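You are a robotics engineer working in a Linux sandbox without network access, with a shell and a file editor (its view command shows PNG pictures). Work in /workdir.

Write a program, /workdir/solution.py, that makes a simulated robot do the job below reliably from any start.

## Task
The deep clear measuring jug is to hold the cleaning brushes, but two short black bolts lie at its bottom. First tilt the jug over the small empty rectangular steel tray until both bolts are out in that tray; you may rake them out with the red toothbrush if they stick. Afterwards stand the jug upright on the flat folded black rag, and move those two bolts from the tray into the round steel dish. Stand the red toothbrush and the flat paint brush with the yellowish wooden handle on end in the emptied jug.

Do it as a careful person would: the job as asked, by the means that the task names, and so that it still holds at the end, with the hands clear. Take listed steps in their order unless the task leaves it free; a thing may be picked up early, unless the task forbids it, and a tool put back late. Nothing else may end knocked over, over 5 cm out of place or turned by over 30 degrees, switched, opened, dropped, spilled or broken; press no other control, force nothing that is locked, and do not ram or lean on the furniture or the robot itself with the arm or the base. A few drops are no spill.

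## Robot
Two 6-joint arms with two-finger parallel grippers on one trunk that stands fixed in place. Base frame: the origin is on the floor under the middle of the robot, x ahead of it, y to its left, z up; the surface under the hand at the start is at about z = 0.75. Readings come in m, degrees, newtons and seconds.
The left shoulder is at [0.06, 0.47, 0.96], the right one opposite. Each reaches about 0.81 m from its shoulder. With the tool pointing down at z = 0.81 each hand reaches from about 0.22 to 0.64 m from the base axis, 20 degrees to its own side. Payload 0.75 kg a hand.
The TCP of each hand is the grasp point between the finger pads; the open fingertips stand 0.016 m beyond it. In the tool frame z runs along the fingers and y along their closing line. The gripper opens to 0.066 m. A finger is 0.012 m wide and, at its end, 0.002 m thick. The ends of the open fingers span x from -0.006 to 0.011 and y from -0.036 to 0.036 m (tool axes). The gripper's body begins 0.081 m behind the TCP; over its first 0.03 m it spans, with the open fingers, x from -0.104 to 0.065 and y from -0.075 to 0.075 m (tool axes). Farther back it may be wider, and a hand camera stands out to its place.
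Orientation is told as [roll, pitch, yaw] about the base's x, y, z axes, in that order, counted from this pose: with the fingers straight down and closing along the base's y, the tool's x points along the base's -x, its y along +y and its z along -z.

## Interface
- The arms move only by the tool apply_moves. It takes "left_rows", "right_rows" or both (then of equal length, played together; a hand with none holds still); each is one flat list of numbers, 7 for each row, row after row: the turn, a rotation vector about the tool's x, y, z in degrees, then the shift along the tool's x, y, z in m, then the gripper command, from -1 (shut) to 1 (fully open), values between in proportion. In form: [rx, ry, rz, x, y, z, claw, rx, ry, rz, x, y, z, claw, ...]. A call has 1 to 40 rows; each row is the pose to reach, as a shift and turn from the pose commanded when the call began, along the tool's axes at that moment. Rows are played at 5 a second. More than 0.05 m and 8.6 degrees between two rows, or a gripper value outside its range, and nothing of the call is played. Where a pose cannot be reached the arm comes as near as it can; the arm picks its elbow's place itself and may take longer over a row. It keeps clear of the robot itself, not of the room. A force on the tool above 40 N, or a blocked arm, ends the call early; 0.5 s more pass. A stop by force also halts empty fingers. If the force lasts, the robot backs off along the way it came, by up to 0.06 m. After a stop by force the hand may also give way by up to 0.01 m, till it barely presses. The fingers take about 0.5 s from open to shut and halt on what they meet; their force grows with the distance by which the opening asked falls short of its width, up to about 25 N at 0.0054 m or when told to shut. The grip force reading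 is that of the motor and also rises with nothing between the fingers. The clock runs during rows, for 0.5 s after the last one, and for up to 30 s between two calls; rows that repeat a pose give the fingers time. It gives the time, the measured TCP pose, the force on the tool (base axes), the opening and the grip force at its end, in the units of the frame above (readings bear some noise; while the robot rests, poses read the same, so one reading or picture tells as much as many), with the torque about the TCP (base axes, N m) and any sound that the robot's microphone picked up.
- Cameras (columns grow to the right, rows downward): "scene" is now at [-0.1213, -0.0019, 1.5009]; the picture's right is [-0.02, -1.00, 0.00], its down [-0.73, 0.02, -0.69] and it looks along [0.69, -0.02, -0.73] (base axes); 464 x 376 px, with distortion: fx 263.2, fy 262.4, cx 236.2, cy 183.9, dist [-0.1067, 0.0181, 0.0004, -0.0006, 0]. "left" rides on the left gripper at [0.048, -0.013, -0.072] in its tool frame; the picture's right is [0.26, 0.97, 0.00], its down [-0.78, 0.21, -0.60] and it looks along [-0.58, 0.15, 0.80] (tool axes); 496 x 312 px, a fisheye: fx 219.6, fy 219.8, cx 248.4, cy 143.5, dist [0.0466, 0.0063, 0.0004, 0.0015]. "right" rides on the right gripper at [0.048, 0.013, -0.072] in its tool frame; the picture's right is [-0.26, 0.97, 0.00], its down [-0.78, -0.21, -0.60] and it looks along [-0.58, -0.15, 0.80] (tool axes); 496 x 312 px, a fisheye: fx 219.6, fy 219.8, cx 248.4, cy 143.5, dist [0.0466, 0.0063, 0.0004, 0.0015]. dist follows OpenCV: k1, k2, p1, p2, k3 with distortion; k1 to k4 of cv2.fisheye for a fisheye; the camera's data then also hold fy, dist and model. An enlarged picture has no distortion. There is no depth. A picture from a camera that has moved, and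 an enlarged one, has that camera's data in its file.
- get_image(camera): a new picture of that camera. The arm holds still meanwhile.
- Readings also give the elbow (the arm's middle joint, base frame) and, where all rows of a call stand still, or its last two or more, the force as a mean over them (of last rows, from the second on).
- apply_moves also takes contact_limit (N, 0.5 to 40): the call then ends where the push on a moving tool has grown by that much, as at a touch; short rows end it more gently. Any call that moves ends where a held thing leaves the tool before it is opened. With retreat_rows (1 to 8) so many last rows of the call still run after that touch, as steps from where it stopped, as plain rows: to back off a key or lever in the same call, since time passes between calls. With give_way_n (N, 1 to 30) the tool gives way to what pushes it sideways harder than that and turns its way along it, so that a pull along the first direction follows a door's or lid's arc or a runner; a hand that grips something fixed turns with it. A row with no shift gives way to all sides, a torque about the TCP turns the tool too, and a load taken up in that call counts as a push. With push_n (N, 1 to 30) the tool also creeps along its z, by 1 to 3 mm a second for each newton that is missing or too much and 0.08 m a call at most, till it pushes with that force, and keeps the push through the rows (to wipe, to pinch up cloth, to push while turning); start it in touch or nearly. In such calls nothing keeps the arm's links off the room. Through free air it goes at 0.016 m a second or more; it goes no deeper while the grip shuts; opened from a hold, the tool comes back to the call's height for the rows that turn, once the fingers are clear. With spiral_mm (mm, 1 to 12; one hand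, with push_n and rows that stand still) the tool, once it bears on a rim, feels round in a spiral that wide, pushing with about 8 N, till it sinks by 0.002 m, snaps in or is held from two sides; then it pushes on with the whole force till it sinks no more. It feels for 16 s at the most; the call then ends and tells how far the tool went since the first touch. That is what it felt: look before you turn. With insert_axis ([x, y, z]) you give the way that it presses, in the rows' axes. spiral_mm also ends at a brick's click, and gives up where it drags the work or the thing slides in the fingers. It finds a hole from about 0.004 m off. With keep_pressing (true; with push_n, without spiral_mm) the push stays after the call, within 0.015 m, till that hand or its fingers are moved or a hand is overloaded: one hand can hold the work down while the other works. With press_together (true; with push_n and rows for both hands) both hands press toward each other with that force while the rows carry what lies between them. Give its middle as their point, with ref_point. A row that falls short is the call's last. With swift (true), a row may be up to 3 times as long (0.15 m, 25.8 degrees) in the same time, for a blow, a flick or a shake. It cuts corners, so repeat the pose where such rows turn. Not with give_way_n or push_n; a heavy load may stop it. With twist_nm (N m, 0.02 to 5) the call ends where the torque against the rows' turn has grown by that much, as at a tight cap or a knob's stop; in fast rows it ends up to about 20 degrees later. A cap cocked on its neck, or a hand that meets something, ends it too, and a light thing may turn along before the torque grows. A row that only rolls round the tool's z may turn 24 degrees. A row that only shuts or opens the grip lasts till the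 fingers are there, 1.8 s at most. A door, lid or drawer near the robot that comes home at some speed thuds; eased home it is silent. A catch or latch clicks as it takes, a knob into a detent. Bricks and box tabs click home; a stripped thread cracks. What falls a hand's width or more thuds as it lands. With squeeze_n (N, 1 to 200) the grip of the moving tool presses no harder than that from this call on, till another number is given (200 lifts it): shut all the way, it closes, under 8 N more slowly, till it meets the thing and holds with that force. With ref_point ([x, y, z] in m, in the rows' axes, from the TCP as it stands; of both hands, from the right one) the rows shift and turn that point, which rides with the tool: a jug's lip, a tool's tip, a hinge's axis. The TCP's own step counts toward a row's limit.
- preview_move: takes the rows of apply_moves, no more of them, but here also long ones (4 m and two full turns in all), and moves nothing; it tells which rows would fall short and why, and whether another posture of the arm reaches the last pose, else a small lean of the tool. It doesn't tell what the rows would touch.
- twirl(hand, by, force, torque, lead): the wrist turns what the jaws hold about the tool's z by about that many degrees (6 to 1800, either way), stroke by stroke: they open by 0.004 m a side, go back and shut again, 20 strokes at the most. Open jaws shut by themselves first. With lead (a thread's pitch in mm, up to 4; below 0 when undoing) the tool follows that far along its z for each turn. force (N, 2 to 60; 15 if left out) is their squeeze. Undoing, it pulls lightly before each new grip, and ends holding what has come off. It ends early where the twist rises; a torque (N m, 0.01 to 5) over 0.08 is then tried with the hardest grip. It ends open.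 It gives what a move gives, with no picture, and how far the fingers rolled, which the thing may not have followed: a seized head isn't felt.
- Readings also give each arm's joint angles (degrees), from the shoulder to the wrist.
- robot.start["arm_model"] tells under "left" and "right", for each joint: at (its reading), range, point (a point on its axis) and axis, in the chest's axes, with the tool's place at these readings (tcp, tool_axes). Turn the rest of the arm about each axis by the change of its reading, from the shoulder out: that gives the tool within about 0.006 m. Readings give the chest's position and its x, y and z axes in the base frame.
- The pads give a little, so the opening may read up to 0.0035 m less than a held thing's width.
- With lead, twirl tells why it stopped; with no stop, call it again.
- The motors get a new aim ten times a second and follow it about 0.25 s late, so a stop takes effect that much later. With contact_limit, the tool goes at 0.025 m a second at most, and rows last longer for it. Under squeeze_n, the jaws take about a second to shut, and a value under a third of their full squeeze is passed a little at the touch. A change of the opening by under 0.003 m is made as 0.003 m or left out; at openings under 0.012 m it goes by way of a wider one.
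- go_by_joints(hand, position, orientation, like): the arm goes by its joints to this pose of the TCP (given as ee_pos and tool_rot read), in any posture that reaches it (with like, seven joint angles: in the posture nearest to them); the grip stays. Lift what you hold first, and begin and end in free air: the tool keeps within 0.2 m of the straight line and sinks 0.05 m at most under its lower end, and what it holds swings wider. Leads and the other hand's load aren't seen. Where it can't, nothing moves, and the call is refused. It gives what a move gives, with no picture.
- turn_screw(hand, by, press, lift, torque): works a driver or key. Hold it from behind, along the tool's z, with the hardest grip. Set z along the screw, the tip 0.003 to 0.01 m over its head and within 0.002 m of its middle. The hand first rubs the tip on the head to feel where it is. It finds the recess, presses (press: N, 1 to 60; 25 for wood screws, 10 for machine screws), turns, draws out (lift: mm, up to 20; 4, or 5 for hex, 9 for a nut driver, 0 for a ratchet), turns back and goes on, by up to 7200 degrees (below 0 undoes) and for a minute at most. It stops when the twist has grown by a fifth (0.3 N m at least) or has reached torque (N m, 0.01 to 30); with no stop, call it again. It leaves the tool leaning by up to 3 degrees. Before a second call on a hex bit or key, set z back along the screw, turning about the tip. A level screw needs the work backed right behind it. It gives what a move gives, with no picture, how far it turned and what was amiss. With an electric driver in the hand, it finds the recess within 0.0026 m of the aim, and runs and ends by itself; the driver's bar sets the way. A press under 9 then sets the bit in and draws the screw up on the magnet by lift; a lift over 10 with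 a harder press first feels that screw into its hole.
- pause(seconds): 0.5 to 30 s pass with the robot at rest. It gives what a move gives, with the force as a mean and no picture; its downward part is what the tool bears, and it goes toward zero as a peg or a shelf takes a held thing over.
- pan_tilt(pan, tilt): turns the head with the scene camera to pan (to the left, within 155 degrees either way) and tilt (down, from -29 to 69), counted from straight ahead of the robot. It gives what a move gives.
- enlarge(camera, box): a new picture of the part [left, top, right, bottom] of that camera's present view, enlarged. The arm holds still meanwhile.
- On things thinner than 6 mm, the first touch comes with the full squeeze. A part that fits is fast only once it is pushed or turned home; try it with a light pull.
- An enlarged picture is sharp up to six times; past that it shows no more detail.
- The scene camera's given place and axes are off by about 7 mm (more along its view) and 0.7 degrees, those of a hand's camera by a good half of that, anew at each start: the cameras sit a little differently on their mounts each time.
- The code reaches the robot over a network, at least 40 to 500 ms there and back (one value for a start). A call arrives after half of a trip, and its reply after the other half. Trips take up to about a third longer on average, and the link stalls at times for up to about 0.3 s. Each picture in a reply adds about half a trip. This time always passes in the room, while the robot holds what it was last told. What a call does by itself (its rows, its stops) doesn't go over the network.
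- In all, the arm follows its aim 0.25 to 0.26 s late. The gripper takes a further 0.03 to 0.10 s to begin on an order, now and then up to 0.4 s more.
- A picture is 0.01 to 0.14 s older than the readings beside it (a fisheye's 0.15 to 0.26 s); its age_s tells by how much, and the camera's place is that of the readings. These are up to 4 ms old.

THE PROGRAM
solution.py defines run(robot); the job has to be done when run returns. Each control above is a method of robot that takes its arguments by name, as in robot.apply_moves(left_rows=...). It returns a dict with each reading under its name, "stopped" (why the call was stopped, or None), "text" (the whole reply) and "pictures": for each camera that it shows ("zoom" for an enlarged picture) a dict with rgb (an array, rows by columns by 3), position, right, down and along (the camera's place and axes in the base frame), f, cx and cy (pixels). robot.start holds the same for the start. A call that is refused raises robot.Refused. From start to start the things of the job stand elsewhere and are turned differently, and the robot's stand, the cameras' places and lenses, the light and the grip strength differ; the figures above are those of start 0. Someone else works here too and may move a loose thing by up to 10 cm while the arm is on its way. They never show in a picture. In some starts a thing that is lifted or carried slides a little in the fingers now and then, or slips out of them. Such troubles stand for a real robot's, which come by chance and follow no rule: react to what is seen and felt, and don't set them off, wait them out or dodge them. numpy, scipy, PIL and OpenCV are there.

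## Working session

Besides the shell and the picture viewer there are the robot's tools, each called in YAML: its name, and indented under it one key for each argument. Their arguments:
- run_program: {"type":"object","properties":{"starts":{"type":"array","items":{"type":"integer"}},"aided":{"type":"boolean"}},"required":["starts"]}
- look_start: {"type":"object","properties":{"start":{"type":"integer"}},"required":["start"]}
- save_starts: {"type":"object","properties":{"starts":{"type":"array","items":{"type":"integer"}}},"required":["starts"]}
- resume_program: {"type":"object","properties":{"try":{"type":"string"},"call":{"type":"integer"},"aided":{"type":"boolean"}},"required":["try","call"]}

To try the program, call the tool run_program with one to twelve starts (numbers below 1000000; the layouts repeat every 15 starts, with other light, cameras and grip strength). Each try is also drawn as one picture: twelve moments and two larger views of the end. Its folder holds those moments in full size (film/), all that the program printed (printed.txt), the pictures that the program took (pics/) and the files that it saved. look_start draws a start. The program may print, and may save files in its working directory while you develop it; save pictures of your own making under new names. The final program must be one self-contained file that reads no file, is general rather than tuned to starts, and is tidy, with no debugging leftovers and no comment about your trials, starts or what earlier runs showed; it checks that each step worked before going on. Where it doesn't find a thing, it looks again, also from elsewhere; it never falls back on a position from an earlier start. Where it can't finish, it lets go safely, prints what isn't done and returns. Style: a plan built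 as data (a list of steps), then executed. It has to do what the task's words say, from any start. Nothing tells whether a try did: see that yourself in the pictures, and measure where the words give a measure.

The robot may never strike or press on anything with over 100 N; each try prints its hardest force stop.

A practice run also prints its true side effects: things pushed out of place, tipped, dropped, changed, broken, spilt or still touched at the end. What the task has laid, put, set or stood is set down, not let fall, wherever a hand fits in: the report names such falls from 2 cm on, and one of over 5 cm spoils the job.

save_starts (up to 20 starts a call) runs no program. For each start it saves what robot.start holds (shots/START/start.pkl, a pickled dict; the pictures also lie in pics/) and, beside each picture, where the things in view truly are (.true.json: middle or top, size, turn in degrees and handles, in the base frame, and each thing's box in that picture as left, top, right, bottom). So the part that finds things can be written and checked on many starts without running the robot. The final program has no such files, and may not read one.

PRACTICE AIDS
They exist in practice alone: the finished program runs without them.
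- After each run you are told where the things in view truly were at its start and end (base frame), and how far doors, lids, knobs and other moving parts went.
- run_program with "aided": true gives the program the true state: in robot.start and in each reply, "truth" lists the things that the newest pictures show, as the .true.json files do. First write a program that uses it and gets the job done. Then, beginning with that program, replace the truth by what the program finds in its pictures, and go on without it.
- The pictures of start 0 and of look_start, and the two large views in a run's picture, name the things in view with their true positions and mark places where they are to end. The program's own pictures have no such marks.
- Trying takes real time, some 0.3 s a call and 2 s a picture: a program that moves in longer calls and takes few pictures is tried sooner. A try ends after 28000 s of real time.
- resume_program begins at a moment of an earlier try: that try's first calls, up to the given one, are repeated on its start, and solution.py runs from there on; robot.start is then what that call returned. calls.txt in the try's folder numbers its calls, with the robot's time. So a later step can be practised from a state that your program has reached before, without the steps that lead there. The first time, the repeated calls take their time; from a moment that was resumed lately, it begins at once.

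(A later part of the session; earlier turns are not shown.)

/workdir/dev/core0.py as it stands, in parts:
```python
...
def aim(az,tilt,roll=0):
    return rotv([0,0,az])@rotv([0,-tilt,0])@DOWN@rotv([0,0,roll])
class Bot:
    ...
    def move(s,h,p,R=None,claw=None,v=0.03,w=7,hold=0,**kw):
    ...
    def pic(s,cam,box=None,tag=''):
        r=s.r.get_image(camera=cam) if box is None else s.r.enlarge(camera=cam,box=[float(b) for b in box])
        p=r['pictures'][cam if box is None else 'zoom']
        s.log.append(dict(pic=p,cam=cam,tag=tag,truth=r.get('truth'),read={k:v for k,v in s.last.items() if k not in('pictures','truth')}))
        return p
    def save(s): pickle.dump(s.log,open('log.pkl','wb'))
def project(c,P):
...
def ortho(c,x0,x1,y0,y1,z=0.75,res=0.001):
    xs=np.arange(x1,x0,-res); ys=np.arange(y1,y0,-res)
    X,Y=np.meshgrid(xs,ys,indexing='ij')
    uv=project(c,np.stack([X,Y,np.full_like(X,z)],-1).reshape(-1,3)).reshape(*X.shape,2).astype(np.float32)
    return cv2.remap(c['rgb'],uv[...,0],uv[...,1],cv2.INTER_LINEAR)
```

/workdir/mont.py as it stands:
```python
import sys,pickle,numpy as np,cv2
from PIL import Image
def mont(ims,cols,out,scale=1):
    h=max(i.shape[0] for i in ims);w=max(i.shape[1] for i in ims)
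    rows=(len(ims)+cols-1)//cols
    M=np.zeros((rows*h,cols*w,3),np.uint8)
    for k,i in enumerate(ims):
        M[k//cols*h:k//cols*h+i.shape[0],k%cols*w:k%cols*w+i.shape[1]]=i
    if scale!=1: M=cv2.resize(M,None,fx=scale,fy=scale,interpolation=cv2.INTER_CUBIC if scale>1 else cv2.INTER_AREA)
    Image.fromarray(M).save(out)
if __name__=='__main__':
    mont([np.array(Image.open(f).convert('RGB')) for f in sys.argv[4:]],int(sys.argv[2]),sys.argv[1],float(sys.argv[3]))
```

View /workdir/v/a.png

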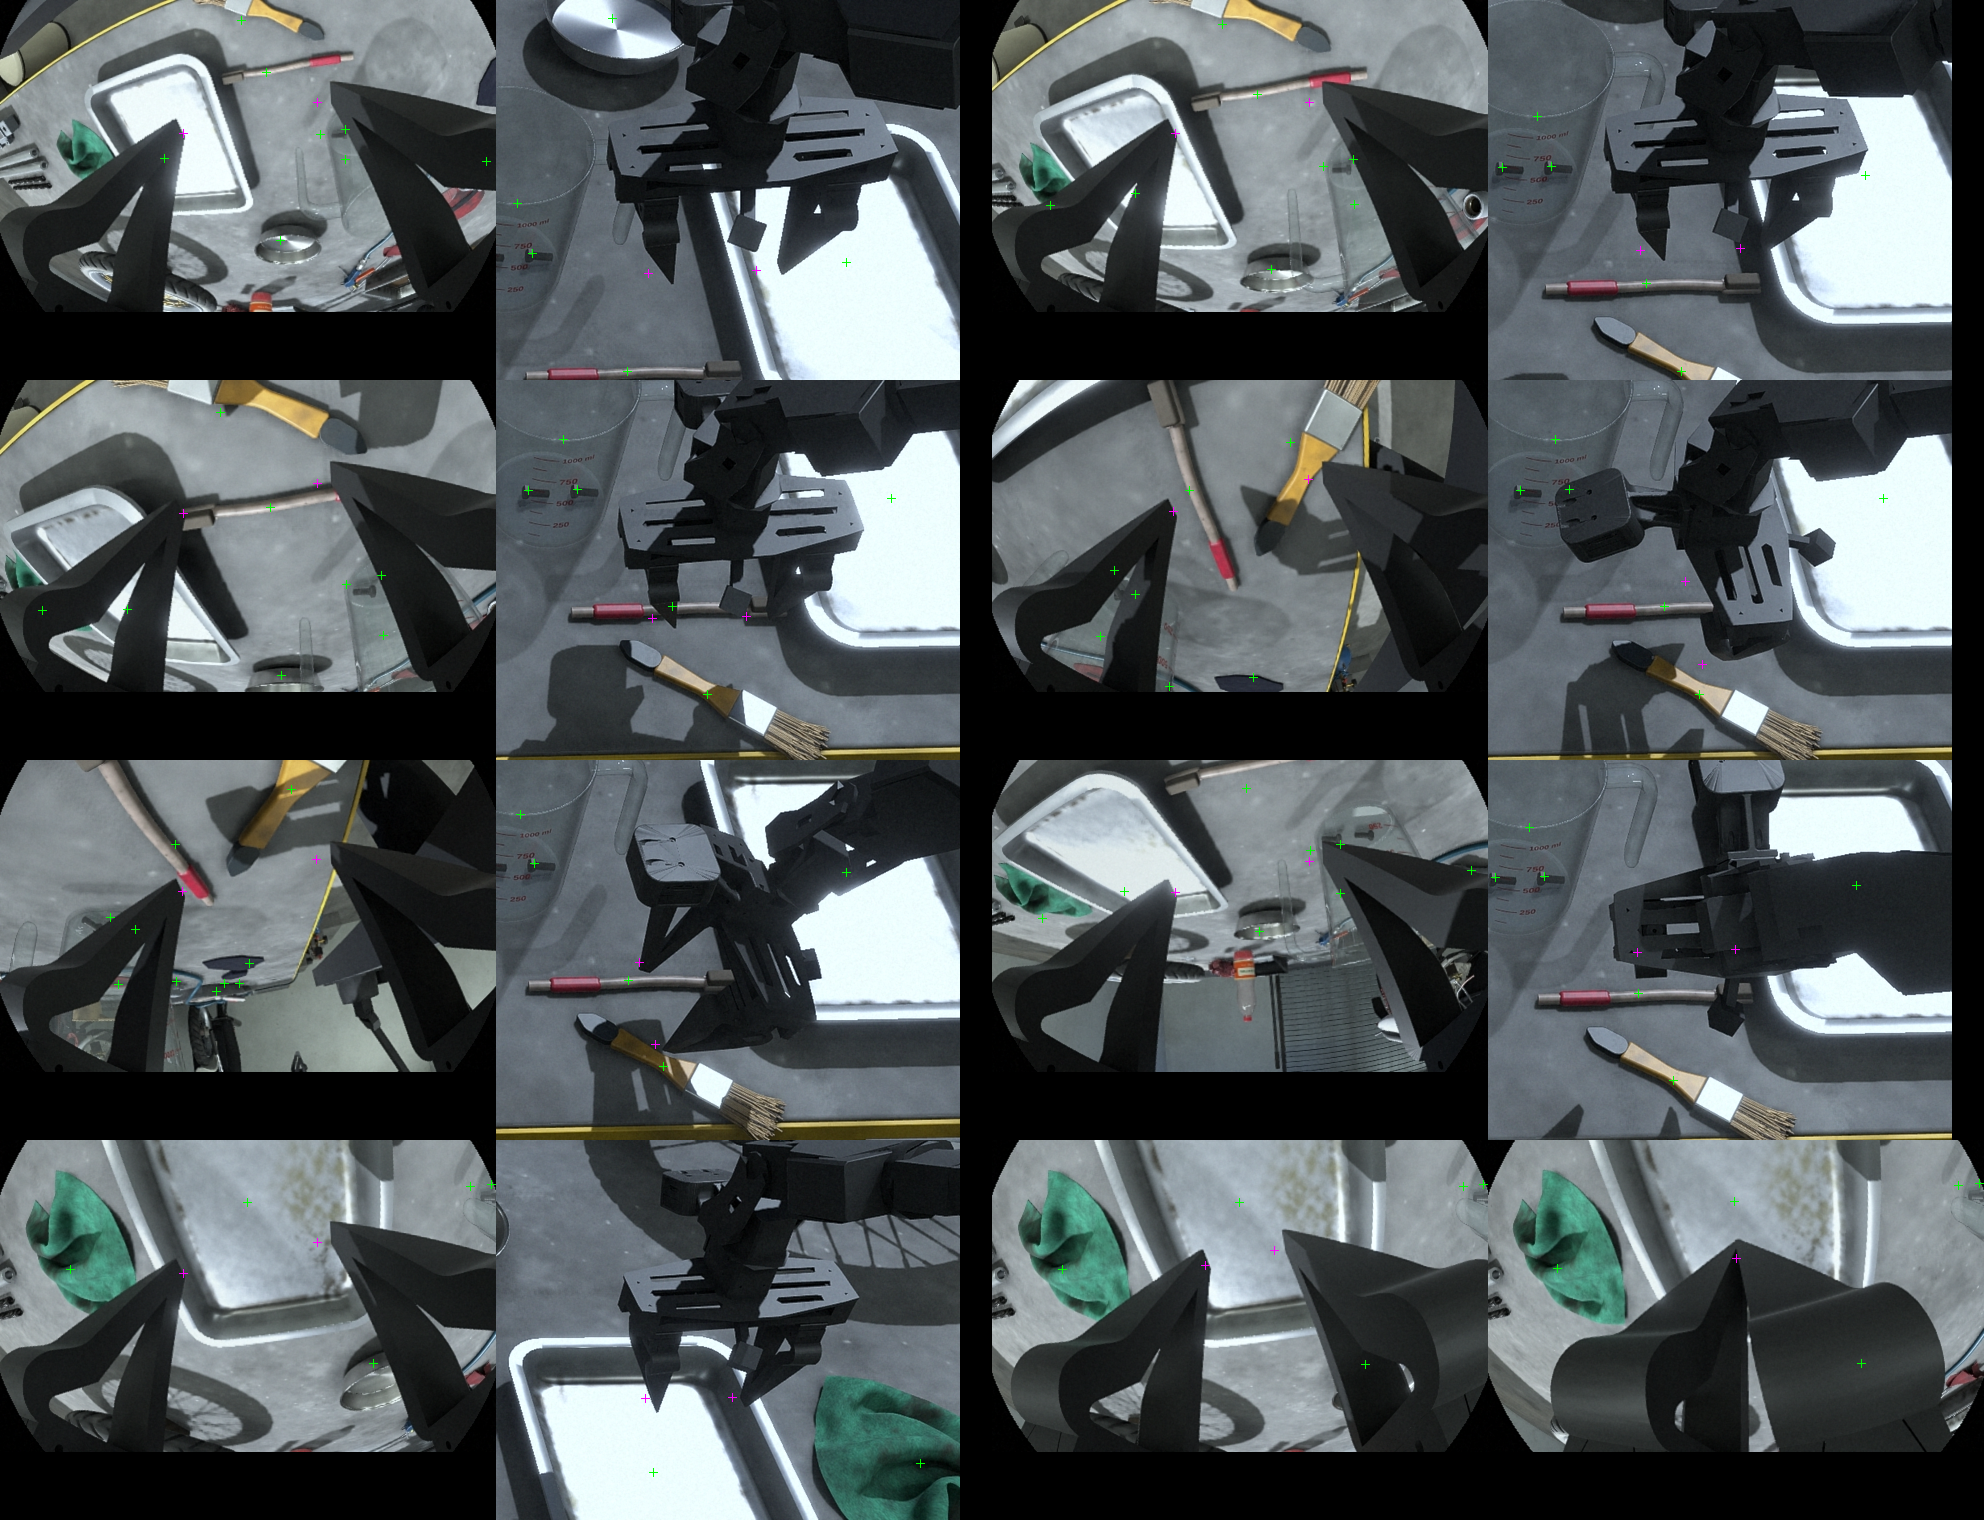

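```bash
cd /workdir; python3 - <<'E'
import pickle,sys
sys.path.insert(0,'dev')
from core0 import *
from mont import mont
L=pickle.load(open('runs/004_start0/log.pkl','rb'))
def hp(im):
    g=np.log(im.astype(np.float32).mean(2)+5)
    d=cv2.GaussianBlur(g,(0,0),1.5)-cv2.GaussianBlur(g,(0,0),10)
    return np.repeat(np.clip(128+d*1500,0,255).astype(np.uint8)[...,None],3,2)
ims=[]
for i in (3,4,6):
    o=ortho(L[i]['pic'],0.2,0.7,-0.5,0.05); ims.append(o)
ims+= [hp(o) for o in ims]
mont(ims,3,'v/a.png')
E
```

```text
(no output)
```

View /workdir/v/a.png

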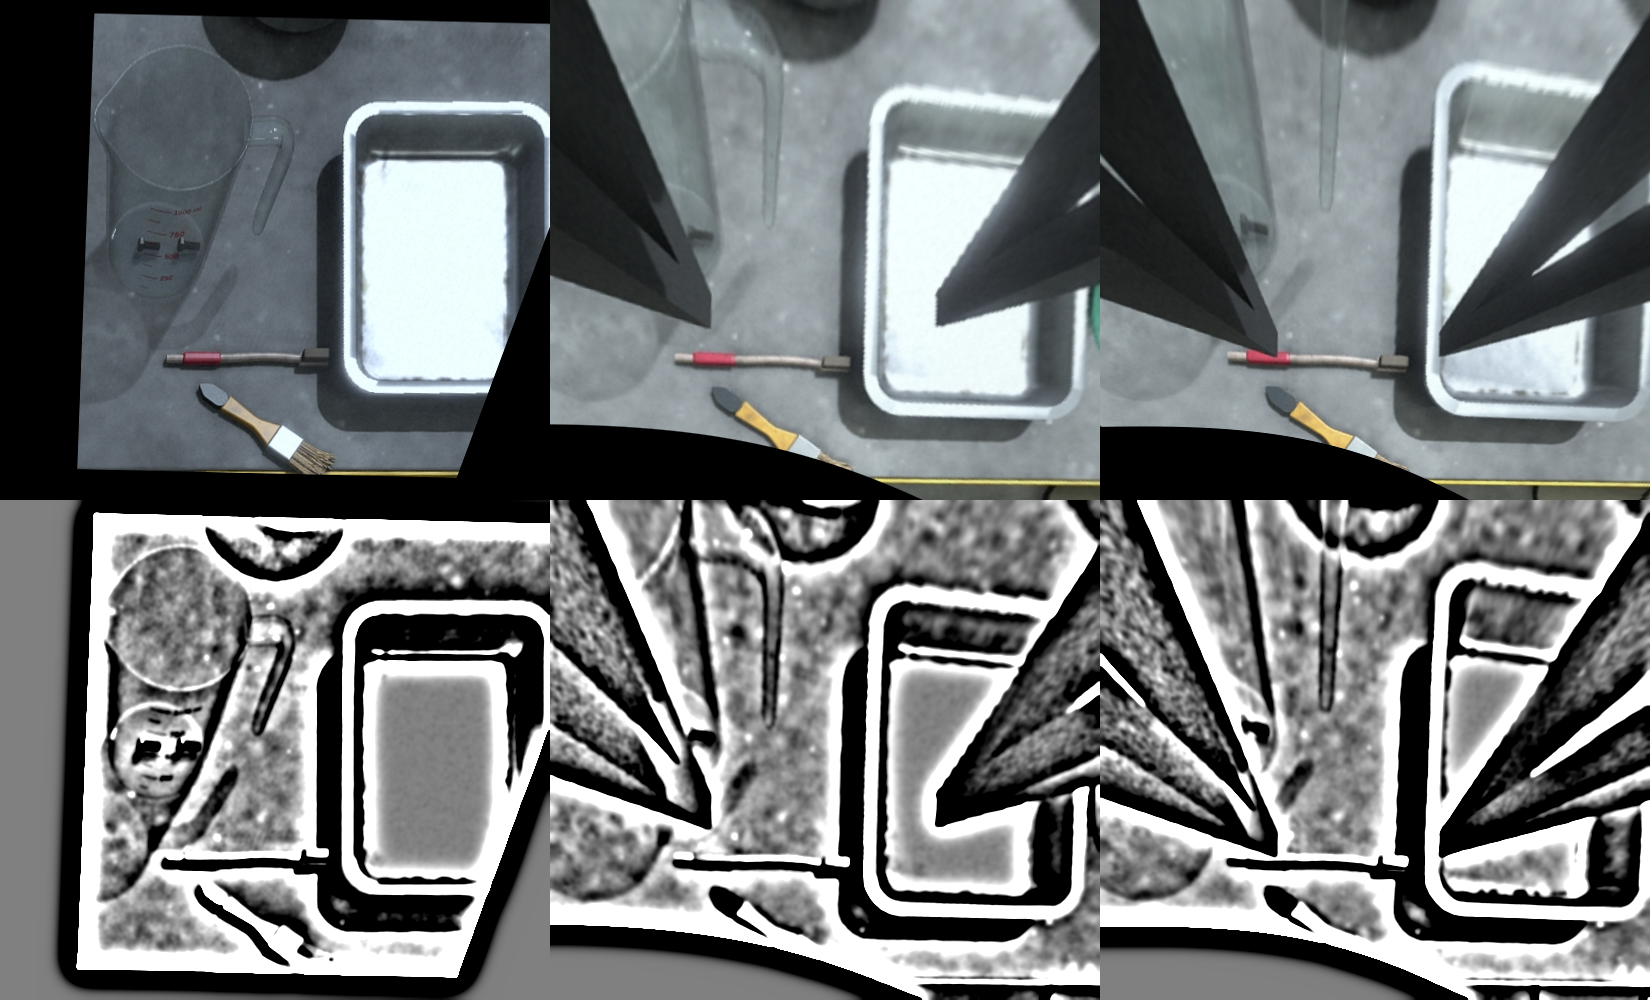

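```bash
cd /workdir/dev; cat > e2.py <<'E'
def zoom(b,cam,P,rad,tag=''):
    c=b.pic(cam,tag='full')
    pts=np.array(P)+rad*np.array([c['right'],-np.array(c['right']),c['down'],-np.array(c['down'])])
    uv=project(c,pts); h,w=c['rgb'].shape[:2]
    box=[max(0,uv[:,0].min()),max(0,uv[:,1].min()),min(w,uv[:,0].max()),min(h,uv[:,1].max())]
    return b.pic(cam,box,tag=tag)
def run(robot):
    b=Bot(robot)
    b.move('left',[0.3,0.45,1.05],aim(0,0))
    J=np.array([0.45,-0.115,0.83])
    b.move('right',[0.3,-0.4,1.05],aim(0,0))
    zoom(b,'scene',J+[0,-0.015,0],0.09,'scene')
    b.move('right',[0.27,-0.17,1.0],aim(0,0))
    b.move('right',[0.27,-0.17,0.86],aim(0,55),hold=2); zoom(b,'right',J+[0,-0.02,0],0.10,'side')
    b.move('right',[0.35,-0.17,1.0],aim(0,0))
    b.move('right',[0.47,-0.15,1.0],aim(0,0),hold=2); zoom(b,'right',J+[0,-0.02,0.05],0.10,'top')
    b.move('right',[0.45,-0.2,0.97],aim(90,0),hold=2); zoom(b,'right',J+[0,-0.04,0.05],0.08,'top2')
    b.move('right',[0.45,-0.28,0.92],aim(90,60),hold=2); zoom(b,'right',J+[0,-0.04,0.02],0.08,'back')
    b.save()
E
cat core0.py e2.py > ../solution.py
```

```text
(no output)
```

run_program:
  starts: [0]
  aided: true

```text
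start 0: the program ran to its end; ended at 23 s after 18 calls; force stops 0; side effects: none; picture: runs/005_start0/film.png
truly, at the start (base frame, m): measuring jug middle [0.45, -0.115, 0.822], turned -90.0 degrees; small steel tray middle [0.43, -0.38, 0.766], turned -90.0 degrees; folded dark rag middle [0.397, 0.259, 0.757], turned -101.0 degrees; short bolt middle [0.45, -0.092, 0.759], turned -90.0 degrees; steel parts dish middle [0.725, -0.239, 0.771], turned -97.0 degrees; short bolt middle [0.45, -0.132, 0.759], turned -90.0 degrees; old toothbrush middle [0.34, -0.191, 0.757], turned -90.0 degrees; parts brush middle [0.27, -0.205, 0.754], turned -125.0 degrees; green cloth middle [0.437, -0.605, 0.762], its own corners [[0.346, -0.63, 0.751], [0.424, -0.682, 0.751], [0.491, -0.572, 0.751], [0.333, -0.575, 0.751]], 46% lying open
truly, at the end (base frame, m): measuring jug middle [0.45, -0.115, 0.822], turned -90.0 degrees; small steel tray middle [0.43, -0.38, 0.766], turned -90.0 degrees; folded dark rag middle [0.397, 0.259, 0.757], turned -101.0 degrees; short bolt middle [0.45, -0.092, 0.759], turned -90.0 degrees; steel parts dish middle [0.725, -0.239, 0.771], turned -97.0 degrees; short bolt middle [0.45, -0.132, 0.759], turned -90.0 degrees; old toothbrush middle [0.34, -0.191, 0.757], turned -90.0 degrees; parts brush middle [0.27, -0.205, 0.754], turned -125.0 degrees; green cloth middle [0.437, -0.605, 0.762], its own corners [[0.346, -0.63, 0.751], [0.424, -0.682, 0.751], [0.491, -0.572, 0.751], [0.333, -0.575, 0.751]], 46% lying open; red screwdriver middle [0.527, 0.63, 0.77], turned -32.0 degrees; 14 mm socket middle [0.572, 0.569, 0.769], turned -90.0 degrees; club hammer middle [0.662, 0.707, 0.789], turned -163.0 degrees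; fork leg middle [0.625, 0.296, 0.772], turned -103.0 degrees
t=3.4 left at [0.3006 0.4486 1.0477] err [ 0.6 -1.4 -2.3] rot [-0.8  0.7  0. ] F [11.6, -1.2, 7.6] w 0.0661 gf 0.1 q [4.3, -21.8, 0.0, 114.3, 0.9, 88.1, 4.2]  
t=4.7 right at [ 0.3031 -0.3995  1.0498] err [ 3.1  0.5 -0.2] rot [ 0.   0.4 -0.2] F [10.8, 2.5, 6.6] w 0.0661 gf 0.0 q [16.0, -19.7, 0.0, 112.2, 0.2, 88.0, 16.2]  
t=7.3 right at [ 0.2681 -0.1746  1.0014] err [-1.9 -4.6  1.4] rot [-0.4 -0.1 -0. ] F [-7.2, -10.3, -3.3] w 0.0661 gf 0.1 q [55.0, 1.6, 0.0, 99.4, -0.3, 79.3, 55.0]  
t=9.9 right at [ 0.2724 -0.1682  0.8634] err [2.4 1.8 3.4] rot [ 0.6 -0.6 -0.3] F [1.8, 2.3, 4.8] w 0.0661 gf 0.1 q [81.0, 17.0, 0.0, 130.7, -76.7, 56.8, 141.5]  
t=12.6 right at [ 0.3484 -0.1712  1.0004] err [-1.6 -1.2  0.4] rot [-0.4 -0.8 -0.2] F [-11.2, -10.0, -4.6] w 0.0661 gf 0.1 q [46.4, 11.4, 0.0, 86.7, -0.8, 81.7, 46.7]  
t=14.6 right at [ 0.4716 -0.1499  1.0001] err [1.6 0.1 0.1] rot [-0.4 -0.2 -0.3] F [-20.9, -16.3, -8.8] w 0.0661 gf 0.0 q [38.1, 35.7, 0.0, 48.4, -0.4, 96.0, 38.2]  
t=18.7 right at [ 0.4506 -0.1983  0.9582] err [  0.6   1.7 -11.8] rot [-1.3  1.4 -0.5] F [17.8, 13.8, 2.3] w 0.0661 gf 0.2 q [34.9, 26.2, 0.0, 72.5, -0.3, 83.2, -54.6]  
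t=22.1 right at [ 0.4517 -0.2798  0.9249] err [1.7 0.2 4.9] rot [-0.1 -0.8 -0.1] F [1.7, 0.0, 4.7] w 0.0661 gf 0.1 q [2.6, 20.7, 0.0, 109.6, 67.8, 68.8, -126.3]
```

```bash
cd /workdir; R=$(ls -d runs/* | tail -1); python3 - $R <<'E'
import pickle,sys
sys.path.insert(0,'dev')
from core0 import *
from mont import mont
L=pickle.load(open(sys.argv[1]+'/log.pkl','rb'))
ims=[]
for l in L:
    if l['tag']!='full':
        im=l['pic']['rgb'].copy()
        ims.append(im)
ims.append(L[-2]['pic']['rgb'])
mont(ims,3,'v/a.png',1.3)
E
```

```text
(no output)
```

View /workdir/v/a.png

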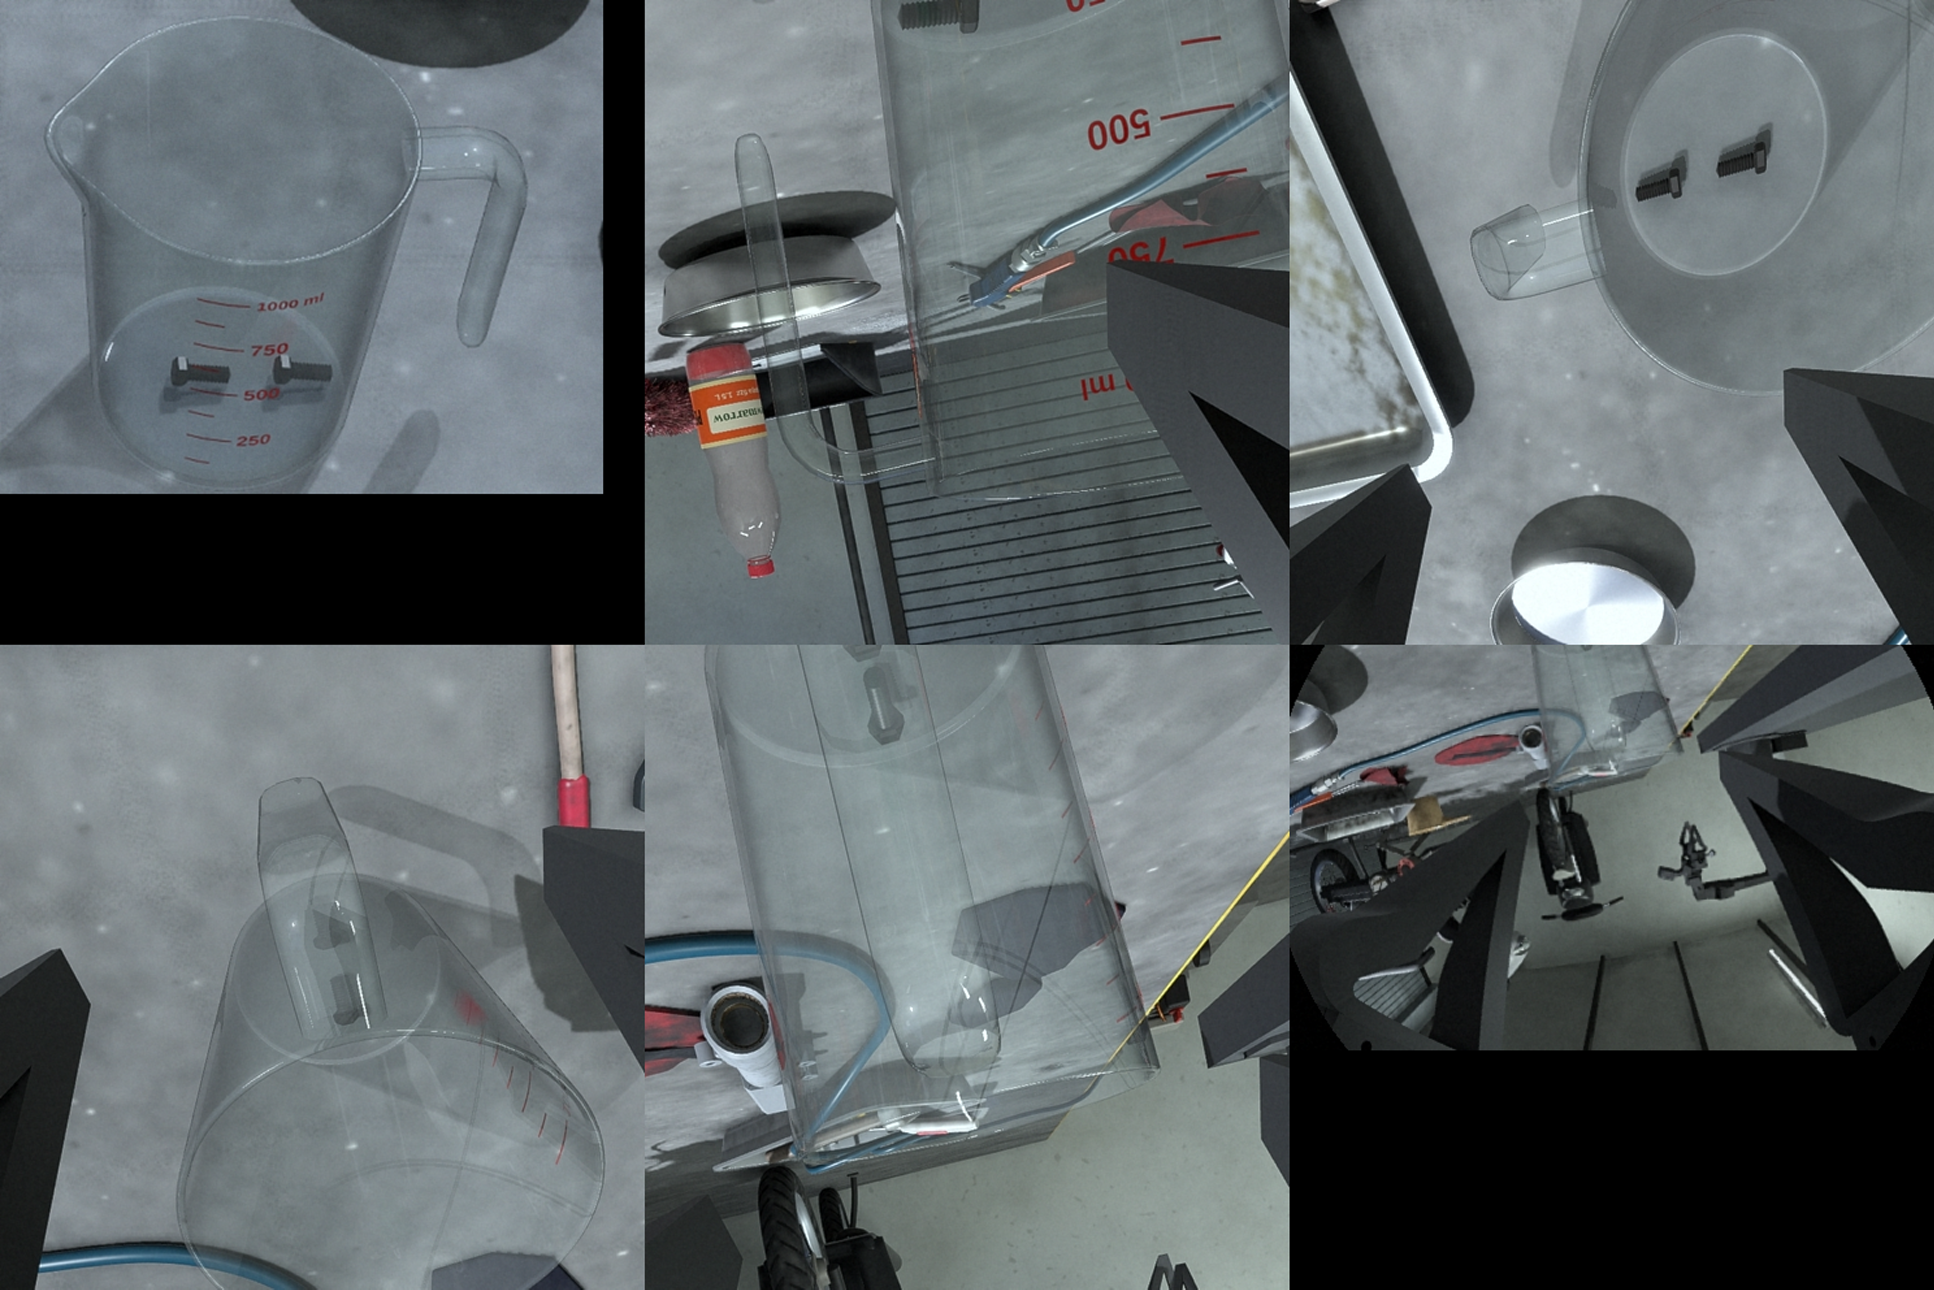

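```bash
cd /workdir; cat > dev/viz.py <<'E'
import sys; sys.path.insert(0,'/workdir'); sys.path.insert(0,'/workdir/dev')
from core0 import *
from mont import mont
def plane(c,O,A,B,ra,rb,res,grid=0.01,gain=None):
    a=np.arange(ra[0],ra[1],res); b=np.arange(rb[1],rb[0],-res)
    P=np.array(O)+a[None,:,None]*np.array(A)+b[:,None,None]*np.array(B)
    uv=project(c,P.reshape(-1,3)).reshape(len(b),len(a),2).astype(np.float32)
    im=cv2.remap(c['rgb'],uv[...,0],uv[...,1],cv2.INTER_CUBIC)
    if gain:
        m=np.median(im[im.sum(2)>0]); im=np.clip((im.astype(float)-m)*gain+128,0,255).astype(np.uint8)
    if grid:
        for x in np.arange(np.ceil(ra[0]/grid),ra[1]/grid):
            px=int(round((x*grid-ra[0])/res))
            if x%2==0: cv2.putText(im,str(int(round(x*grid*1000))),(px-8,10),0,0.35,(255,255,0))
            for y in np.arange(np.ceil(rb[0]/grid),rb[1]/grid):
                py=int(round((rb[1]-y*grid)/res)); cv2.circle(im,(px,py),1,(0,255,0) if x and y else (255,0,0),-1)
                if y%2==0: cv2.putText(im,str(int(round(y*grid*1000))),(0,py+4),0,0.35,(255,255,0))
    return im
E
python3 - <<'E'
import sys; sys.path.insert(0,'dev')
from viz import *
L=[l for l in pickle.load(open('runs/005_start0/log.pkl','rb')) if l['tag']!='full']
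ims=[]
for i in(0,1): ims.append(plane(L[i]['pic'],[0.45,-0.1,0.75],[0,-1,0],[0,0,1],(-0.1,0.13),(-0.03,0.17),0.00036,gain=2.5))
for i in(0,): ims.append(plane(L[i]['pic'],[0.45,-0.1,0.75],[0,-1,0],[1,0,0],(-0.1,0.13),(-0.1,0.1),0.00036,gain=2.5))
for i in(0,2,3): ims.append(plane(L[i]['pic'],[0.45,-0.1,0.895],[0,-1,0],[1,0,0],(-0.1,0.13),(-0.1,0.1),0.00036,gain=2.5))
mont(ims,3,'v/a.png')
E
```

```text
(no output)
```

View /workdir/v/a.png

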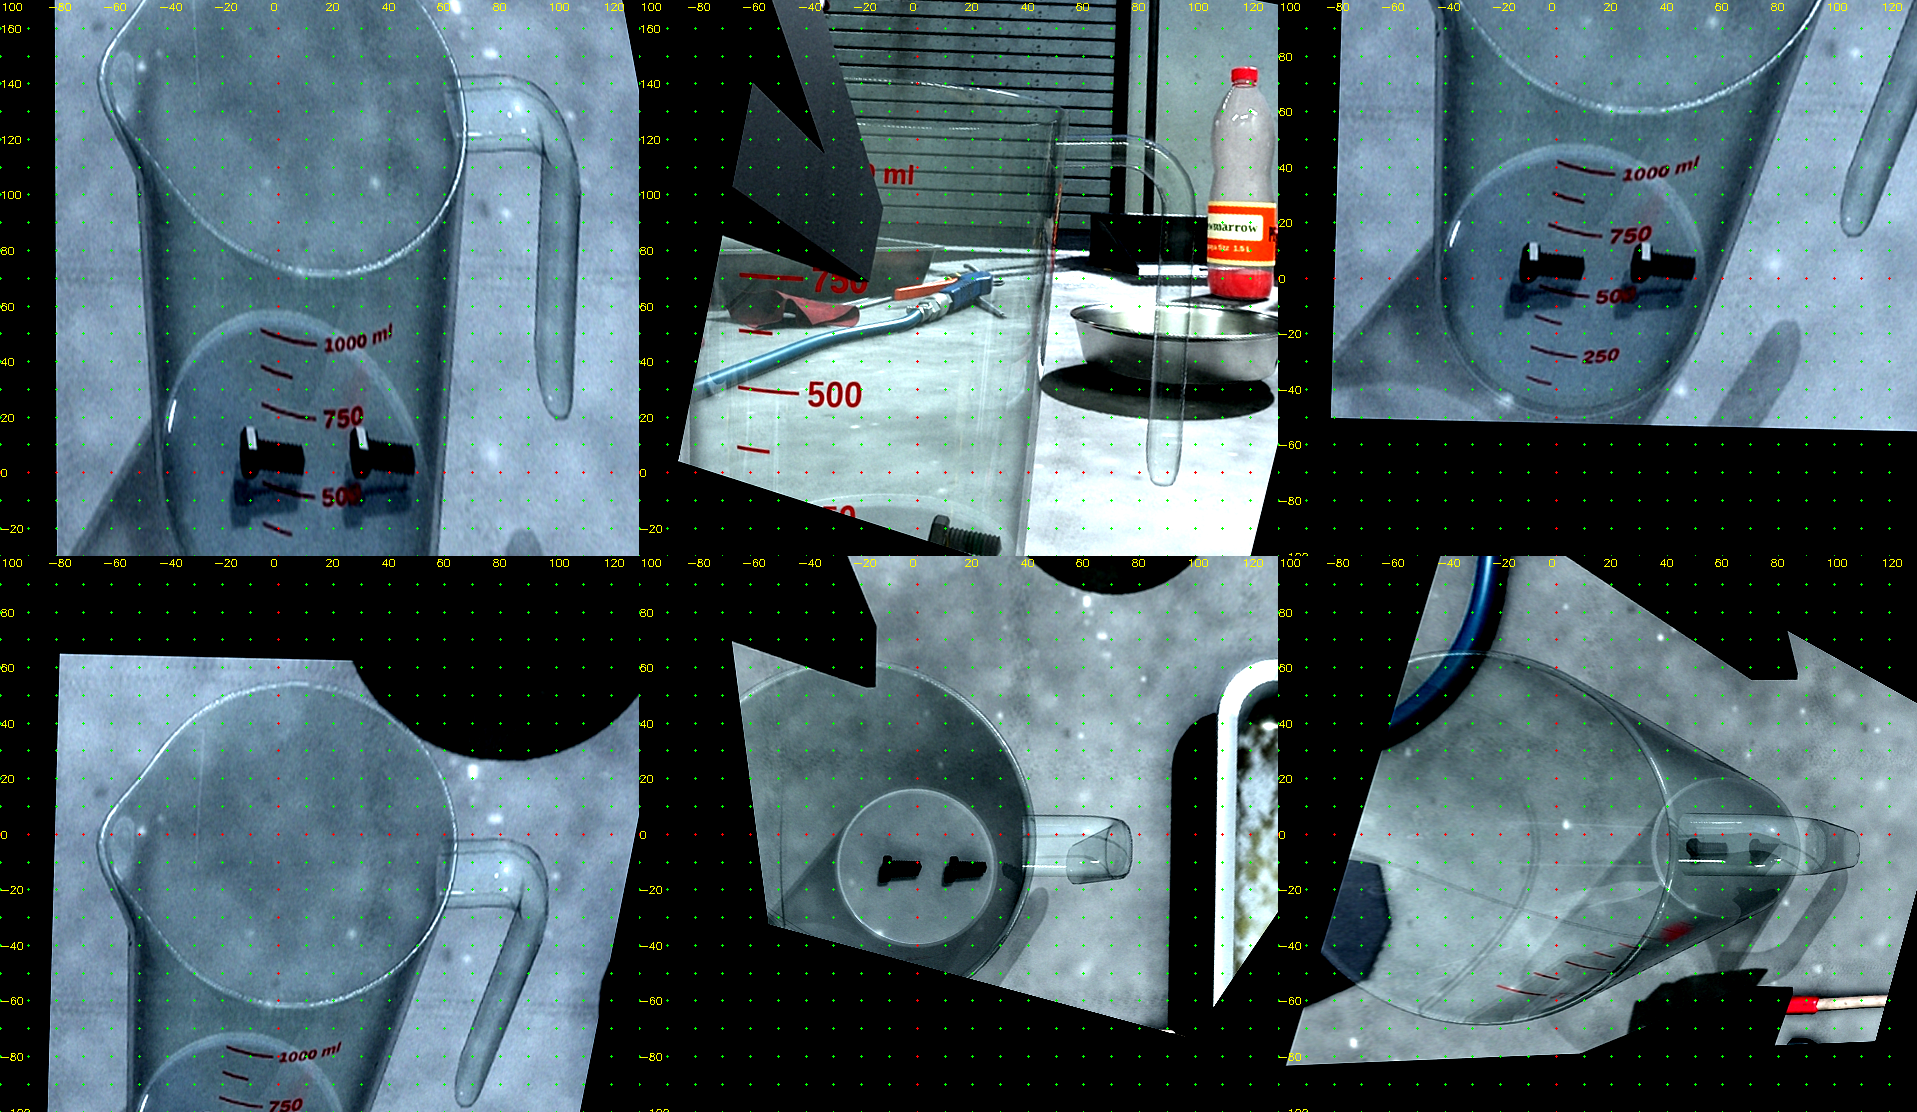

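```bash
cd /workdir/dev; cat > e3.py <<'E'
def run(robot):
    b=Bot(robot); b.report=lambda h:None
    b.move('left',[0.25,0.6,1.1],aim(0,0),v=0.045)
    b.move('right',[0.25,-0.62,1.1],aim(0,0),v=0.045)
    sc=b.pic('scene',tag='full')
    for x in (0.36,0.62):
      for y in (0.35,0.1,-0.15,-0.4):
        c=project(sc,[x,y,0.75])[0]; s=48 if x<0.5 else 40
        b.pic('scene',[max(0,c[0]-s),c[1]-s*.8,min(463,c[0]+s),c[1]+s*.8],tag='map')
    T={t['name']:t for t in b.log[0]['truth']}
    jy=T['measuring jug']['centre'][1]+0.015
    ty=jy-0.28
    P=[([0.3,ty,0.95],aim(0,0)),([0.3,ty+.15,0.95],aim(0,0)),([0.3,jy,0.95],aim(0,0)),([0.3,jy,0.83],aim(0,0)),([0.3,jy,0.86],aim(0,0)),([0.3,jy-.1,0.83],aim(0,0)),
       ([0.3,jy-.1,0.83],aim(60,0)),([0.3,jy-.1,0.83],aim(120,0)),([0.3,jy-.1,0.83],aim(60,0)),([0.3,jy-.1,0.83],aim(60,-25)),([0.3,jy-.1,0.95],aim(0,0)),
       ([0.43,ty,0.9],aim(0,0)),([0.43,ty,0.84],aim(90,0)),([0.5,ty,0.95],aim(30,0)),([0.6,ty,0.95],aim(30,10)),([0.45,jy-.15,1.0],aim(90,0)),([0.45,jy-.15,0.98],aim(180,0)),([0.45,jy-.15,0.98],aim(180,0)),([0.45,jy-.15,0.98],aim(90,0)),([0.3,-0.5,1.05],aim(0,0))]
    for p,R in P:
        b.move('right',p,R,hold=2); b.pic('right',tag='hand')
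    P=[([0.3,0.4,0.95],aim(0,0)),([0.3,0.25,0.95],aim(0,0)),([0.3,jy+.15,0.95],aim(0,0)),([0.3,jy+.15,0.83],aim(0,0)),([0.3,jy+.15,0.86],aim(0,0)),([0.3,jy+.15,0.83],aim(-60,0)),([0.3,jy+.15,0.83],aim(-120,0)),([0.3,jy+.15,0.83],aim(-60,0)),([0.3,jy+.15,0.83],aim(-60,-25)),([0.3,jy+.15,0.95],aim(0,0)),([0.42,0.3,0.95],aim(0,0)),([0.42,0.3,0.95],aim(-90,0)),([0.42,0.3,0.95],aim(-90,-30))]
    for p,R in P:
        b.move('left',p,R,hold=2); b.pic('left',tag='hand')
    b.save()
E
cat core0.py e3.py > ../solution.py
```

```text
(no output)
```

run_program:
  starts: [0,1,4]
  aided: true

```text
start 0: the program ran to its end; ended at 98 s after 77 calls; force stops 0; side effects: none; picture: runs/006_start0/film.png
truly, at the start (base frame, m): measuring jug middle [0.45, -0.115, 0.822], turned -90.0 degrees; small steel tray middle [0.43, -0.38, 0.766], turned -90.0 degrees; folded dark rag middle [0.397, 0.259, 0.757], turned -101.0 degrees; short bolt middle [0.45, -0.092, 0.759], turned -90.0 degrees; steel parts dish middle [0.725, -0.239, 0.771], turned -97.0 degrees; short bolt middle [0.45, -0.132, 0.759], turned -90.0 degrees; old toothbrush middle [0.34, -0.191, 0.757], turned -90.0 degrees; parts brush middle [0.27, -0.205, 0.754], turned -125.0 degrees; green cloth middle [0.437, -0.605, 0.762], its own corners [[0.346, -0.63, 0.751], [0.424, -0.682, 0.751], [0.491, -0.572, 0.751], [0.333, -0.575, 0.751]], 46% lying open
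truly, at the end (base frame, m): measuring jug middle [0.456, -0.115, 0.822], turned -91.0 degrees; small steel tray middle [0.43, -0.38, 0.766], turned -90.0 degrees; folded dark rag middle [0.397, 0.259, 0.757], turned -101.0 degrees; short bolt middle [0.451, -0.092, 0.759], turned -86.0 degrees; steel parts dish middle [0.725, -0.239, 0.771], turned -97.0 degrees; short bolt middle [0.451, -0.132, 0.759], turned -86.0 degrees; old toothbrush middle [0.34, -0.191, 0.757], turned -90.0 degrees; parts brush middle [0.27, -0.205, 0.754], turned -125.0 degrees; fork leg middle [0.625, 0.296, 0.772], turned -103.0 degrees; green cloth middle [0.437, -0.605, 0.762], its own corners [[0.346, -0.63, 0.751], [0.424, -0.682, 0.751], [0.491, -0.572, 0.751], [0.333, -0.575, 0.751]], 46% lying open; 14 mm socket middle [0.572, 0.569, 0.769], turned -90.0 degrees; emery cloth strip middle [0.714, 0.205, 0.757], its own corners [[0.648, 0.248, 0.757], [0.756, 0.142, 0.756], [0.777, 0.159, 0.757], [0.669, 0.266, 0.757]], 100% lying open; round red rag middle [0.721, 0.194, 0.753], its own corners [[0.627, 0.238, 0.753], [0.679, 0.103, 0.753], [0.811, 0.152, 0.753], [0.765, 0.287, 0.753]], 100% lying open; red screwdriver middle [0.527, 0.63, 0.77], turned -32.0 degrees; blue pliers middle [0.623, 0.642, 0.764], turned 16.0 degrees; T-handle socket wrench middle [0.638, 0.627, 0.765], turned -149.0 degrees
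truly, parts that move: blue pliers handle turns from 0 (shut) to 30 (open) degrees: 0 at the start, 0 to 0 on the way, 0 at the end

start 1: the program ran to its end; ended at 96 s after 77 calls; force stops 0; side effects: none; picture: runs/006_start1/film.png
truly, at the start (base frame, m): measuring jug middle [0.45, -0.015, 0.822], turned -90.0 degrees; small steel tray middle [0.43, -0.28, 0.766], turned -90.0 degrees; folded dark rag middle [0.349, 0.315, 0.757], turned -55.0 degrees; steel parts dish middle [0.631, -0.041, 0.771], turned 134.0 degrees; old toothbrush middle [0.283, 0.012, 0.757], turned 150.0 degrees; parts brush middle [0.256, -0.165, 0.754], turned -112.0 degrees
truly, at the end (base frame, m): measuring jug middle [0.46, -0.022, 0.822], turned -86.0 degrees; small steel tray middle [0.43, -0.28, 0.766], turned -90.0 degrees; folded dark rag middle [0.349, 0.315, 0.757], turned -55.0 degrees; short bolt middle [0.455, 0.0, 0.759], turned -81.0 degrees; steel parts dish middle [0.631, -0.041, 0.771], turned 134.0 degrees; short bolt middle [0.465, -0.04, 0.759], turned -91.0 degrees; old toothbrush middle [0.283, 0.012, 0.757], turned 150.0 degrees; parts brush middle [0.256, -0.165, 0.754], turned -112.0 degrees; fork leg middle [0.625, 0.396, 0.772], turned -103.0 degrees; green cloth middle [0.437, -0.506, 0.762], its own corners [[0.346, -0.53, 0.751], [0.424, -0.582, 0.751], [0.491, -0.472, 0.751], [0.333, -0.475, 0.751]], 46% lying open; emery cloth strip middle [0.714, 0.305, 0.757], its own corners [[0.648, 0.348, 0.757], [0.756, 0.241, 0.756], [0.777, 0.259, 0.757], [0.669, 0.366, 0.757]], 100% lying open; round red rag middle [0.721, 0.294, 0.753], its own corners [[0.627, 0.338, 0.753], [0.679, 0.203, 0.753], [0.811, 0.252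, 0.753], [0.765, 0.387, 0.753]], 100% lying open; unwashed fork leg middle [0.283, -0.838, 0.772], turned -90.0 degrees; 14 mm socket middle [0.573, 0.668, 0.769], turned -90.0 degrees

start 4: the program ran to its end; ended at 99 s after 77 calls; force stops 0; side effects: none; picture: runs/006_start4/film.png
truly, at the start (base frame, m): measuring jug middle [0.45, -0.015, 0.822], turned -90.0 degrees; small steel tray middle [0.43, -0.28, 0.766], turned -90.0 degrees; folded dark rag middle [0.36, 0.291, 0.757], turned -129.0 degrees; steel parts dish middle [0.631, -0.071, 0.771], turned 11.0 degrees; old toothbrush middle [0.291, 0.008, 0.757], turned 141.0 degrees; parts brush middle [0.279, -0.106, 0.754], turned -155.0 degrees
truly, at the end (base frame, m): measuring jug middle [0.46, -0.022, 0.822], turned -85.0 degrees; small steel tray middle [0.43, -0.28, 0.766], turned -90.0 degrees; folded dark rag middle [0.36, 0.291, 0.757], turned -129.0 degrees; short bolt middle [0.454, 0.0, 0.759], turned -79.0 degrees; steel parts dish middle [0.631, -0.071, 0.771], turned 11.0 degrees; short bolt middle [0.458, -0.04, 0.759], turned -80.0 degrees; old toothbrush middle [0.291, 0.008, 0.757], turned 141.0 degrees; parts brush middle [0.279, -0.106, 0.754], turned -155.0 degrees; fork leg middle [0.625, 0.396, 0.772], turned -103.0 degrees; green cloth middle [0.437, -0.505, 0.762], its own corners [[0.346, -0.53, 0.751], [0.424, -0.582, 0.751], [0.491, -0.472, 0.751], [0.333, -0.475, 0.751]], 46% lying open; emery cloth strip middle [0.714, 0.305, 0.757], its own corners [[0.648, 0.348, 0.757], [0.756, 0.242, 0.756], [0.777, 0.259, 0.757], [0.669, 0.366, 0.757]], 100% lying open; round red rag middle [0.721, 0.294, 0.753], its own corners [[0.627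, 0.338, 0.753], [0.679, 0.203, 0.753], [0.811, 0.252, 0.753], [0.765, 0.387, 0.753]], 100% lying open; unwashed fork leg middle [0.283, -0.838, 0.772], turned -90.0 degrees; 14 mm socket middle [0.572, 0.669, 0.769], turned -90.0 degrees
```

```bash
ls /workdir/runs
```

```text
002_start0
003_start6
004_start0
005_start0
006_start0
006_start1
006_start4
```

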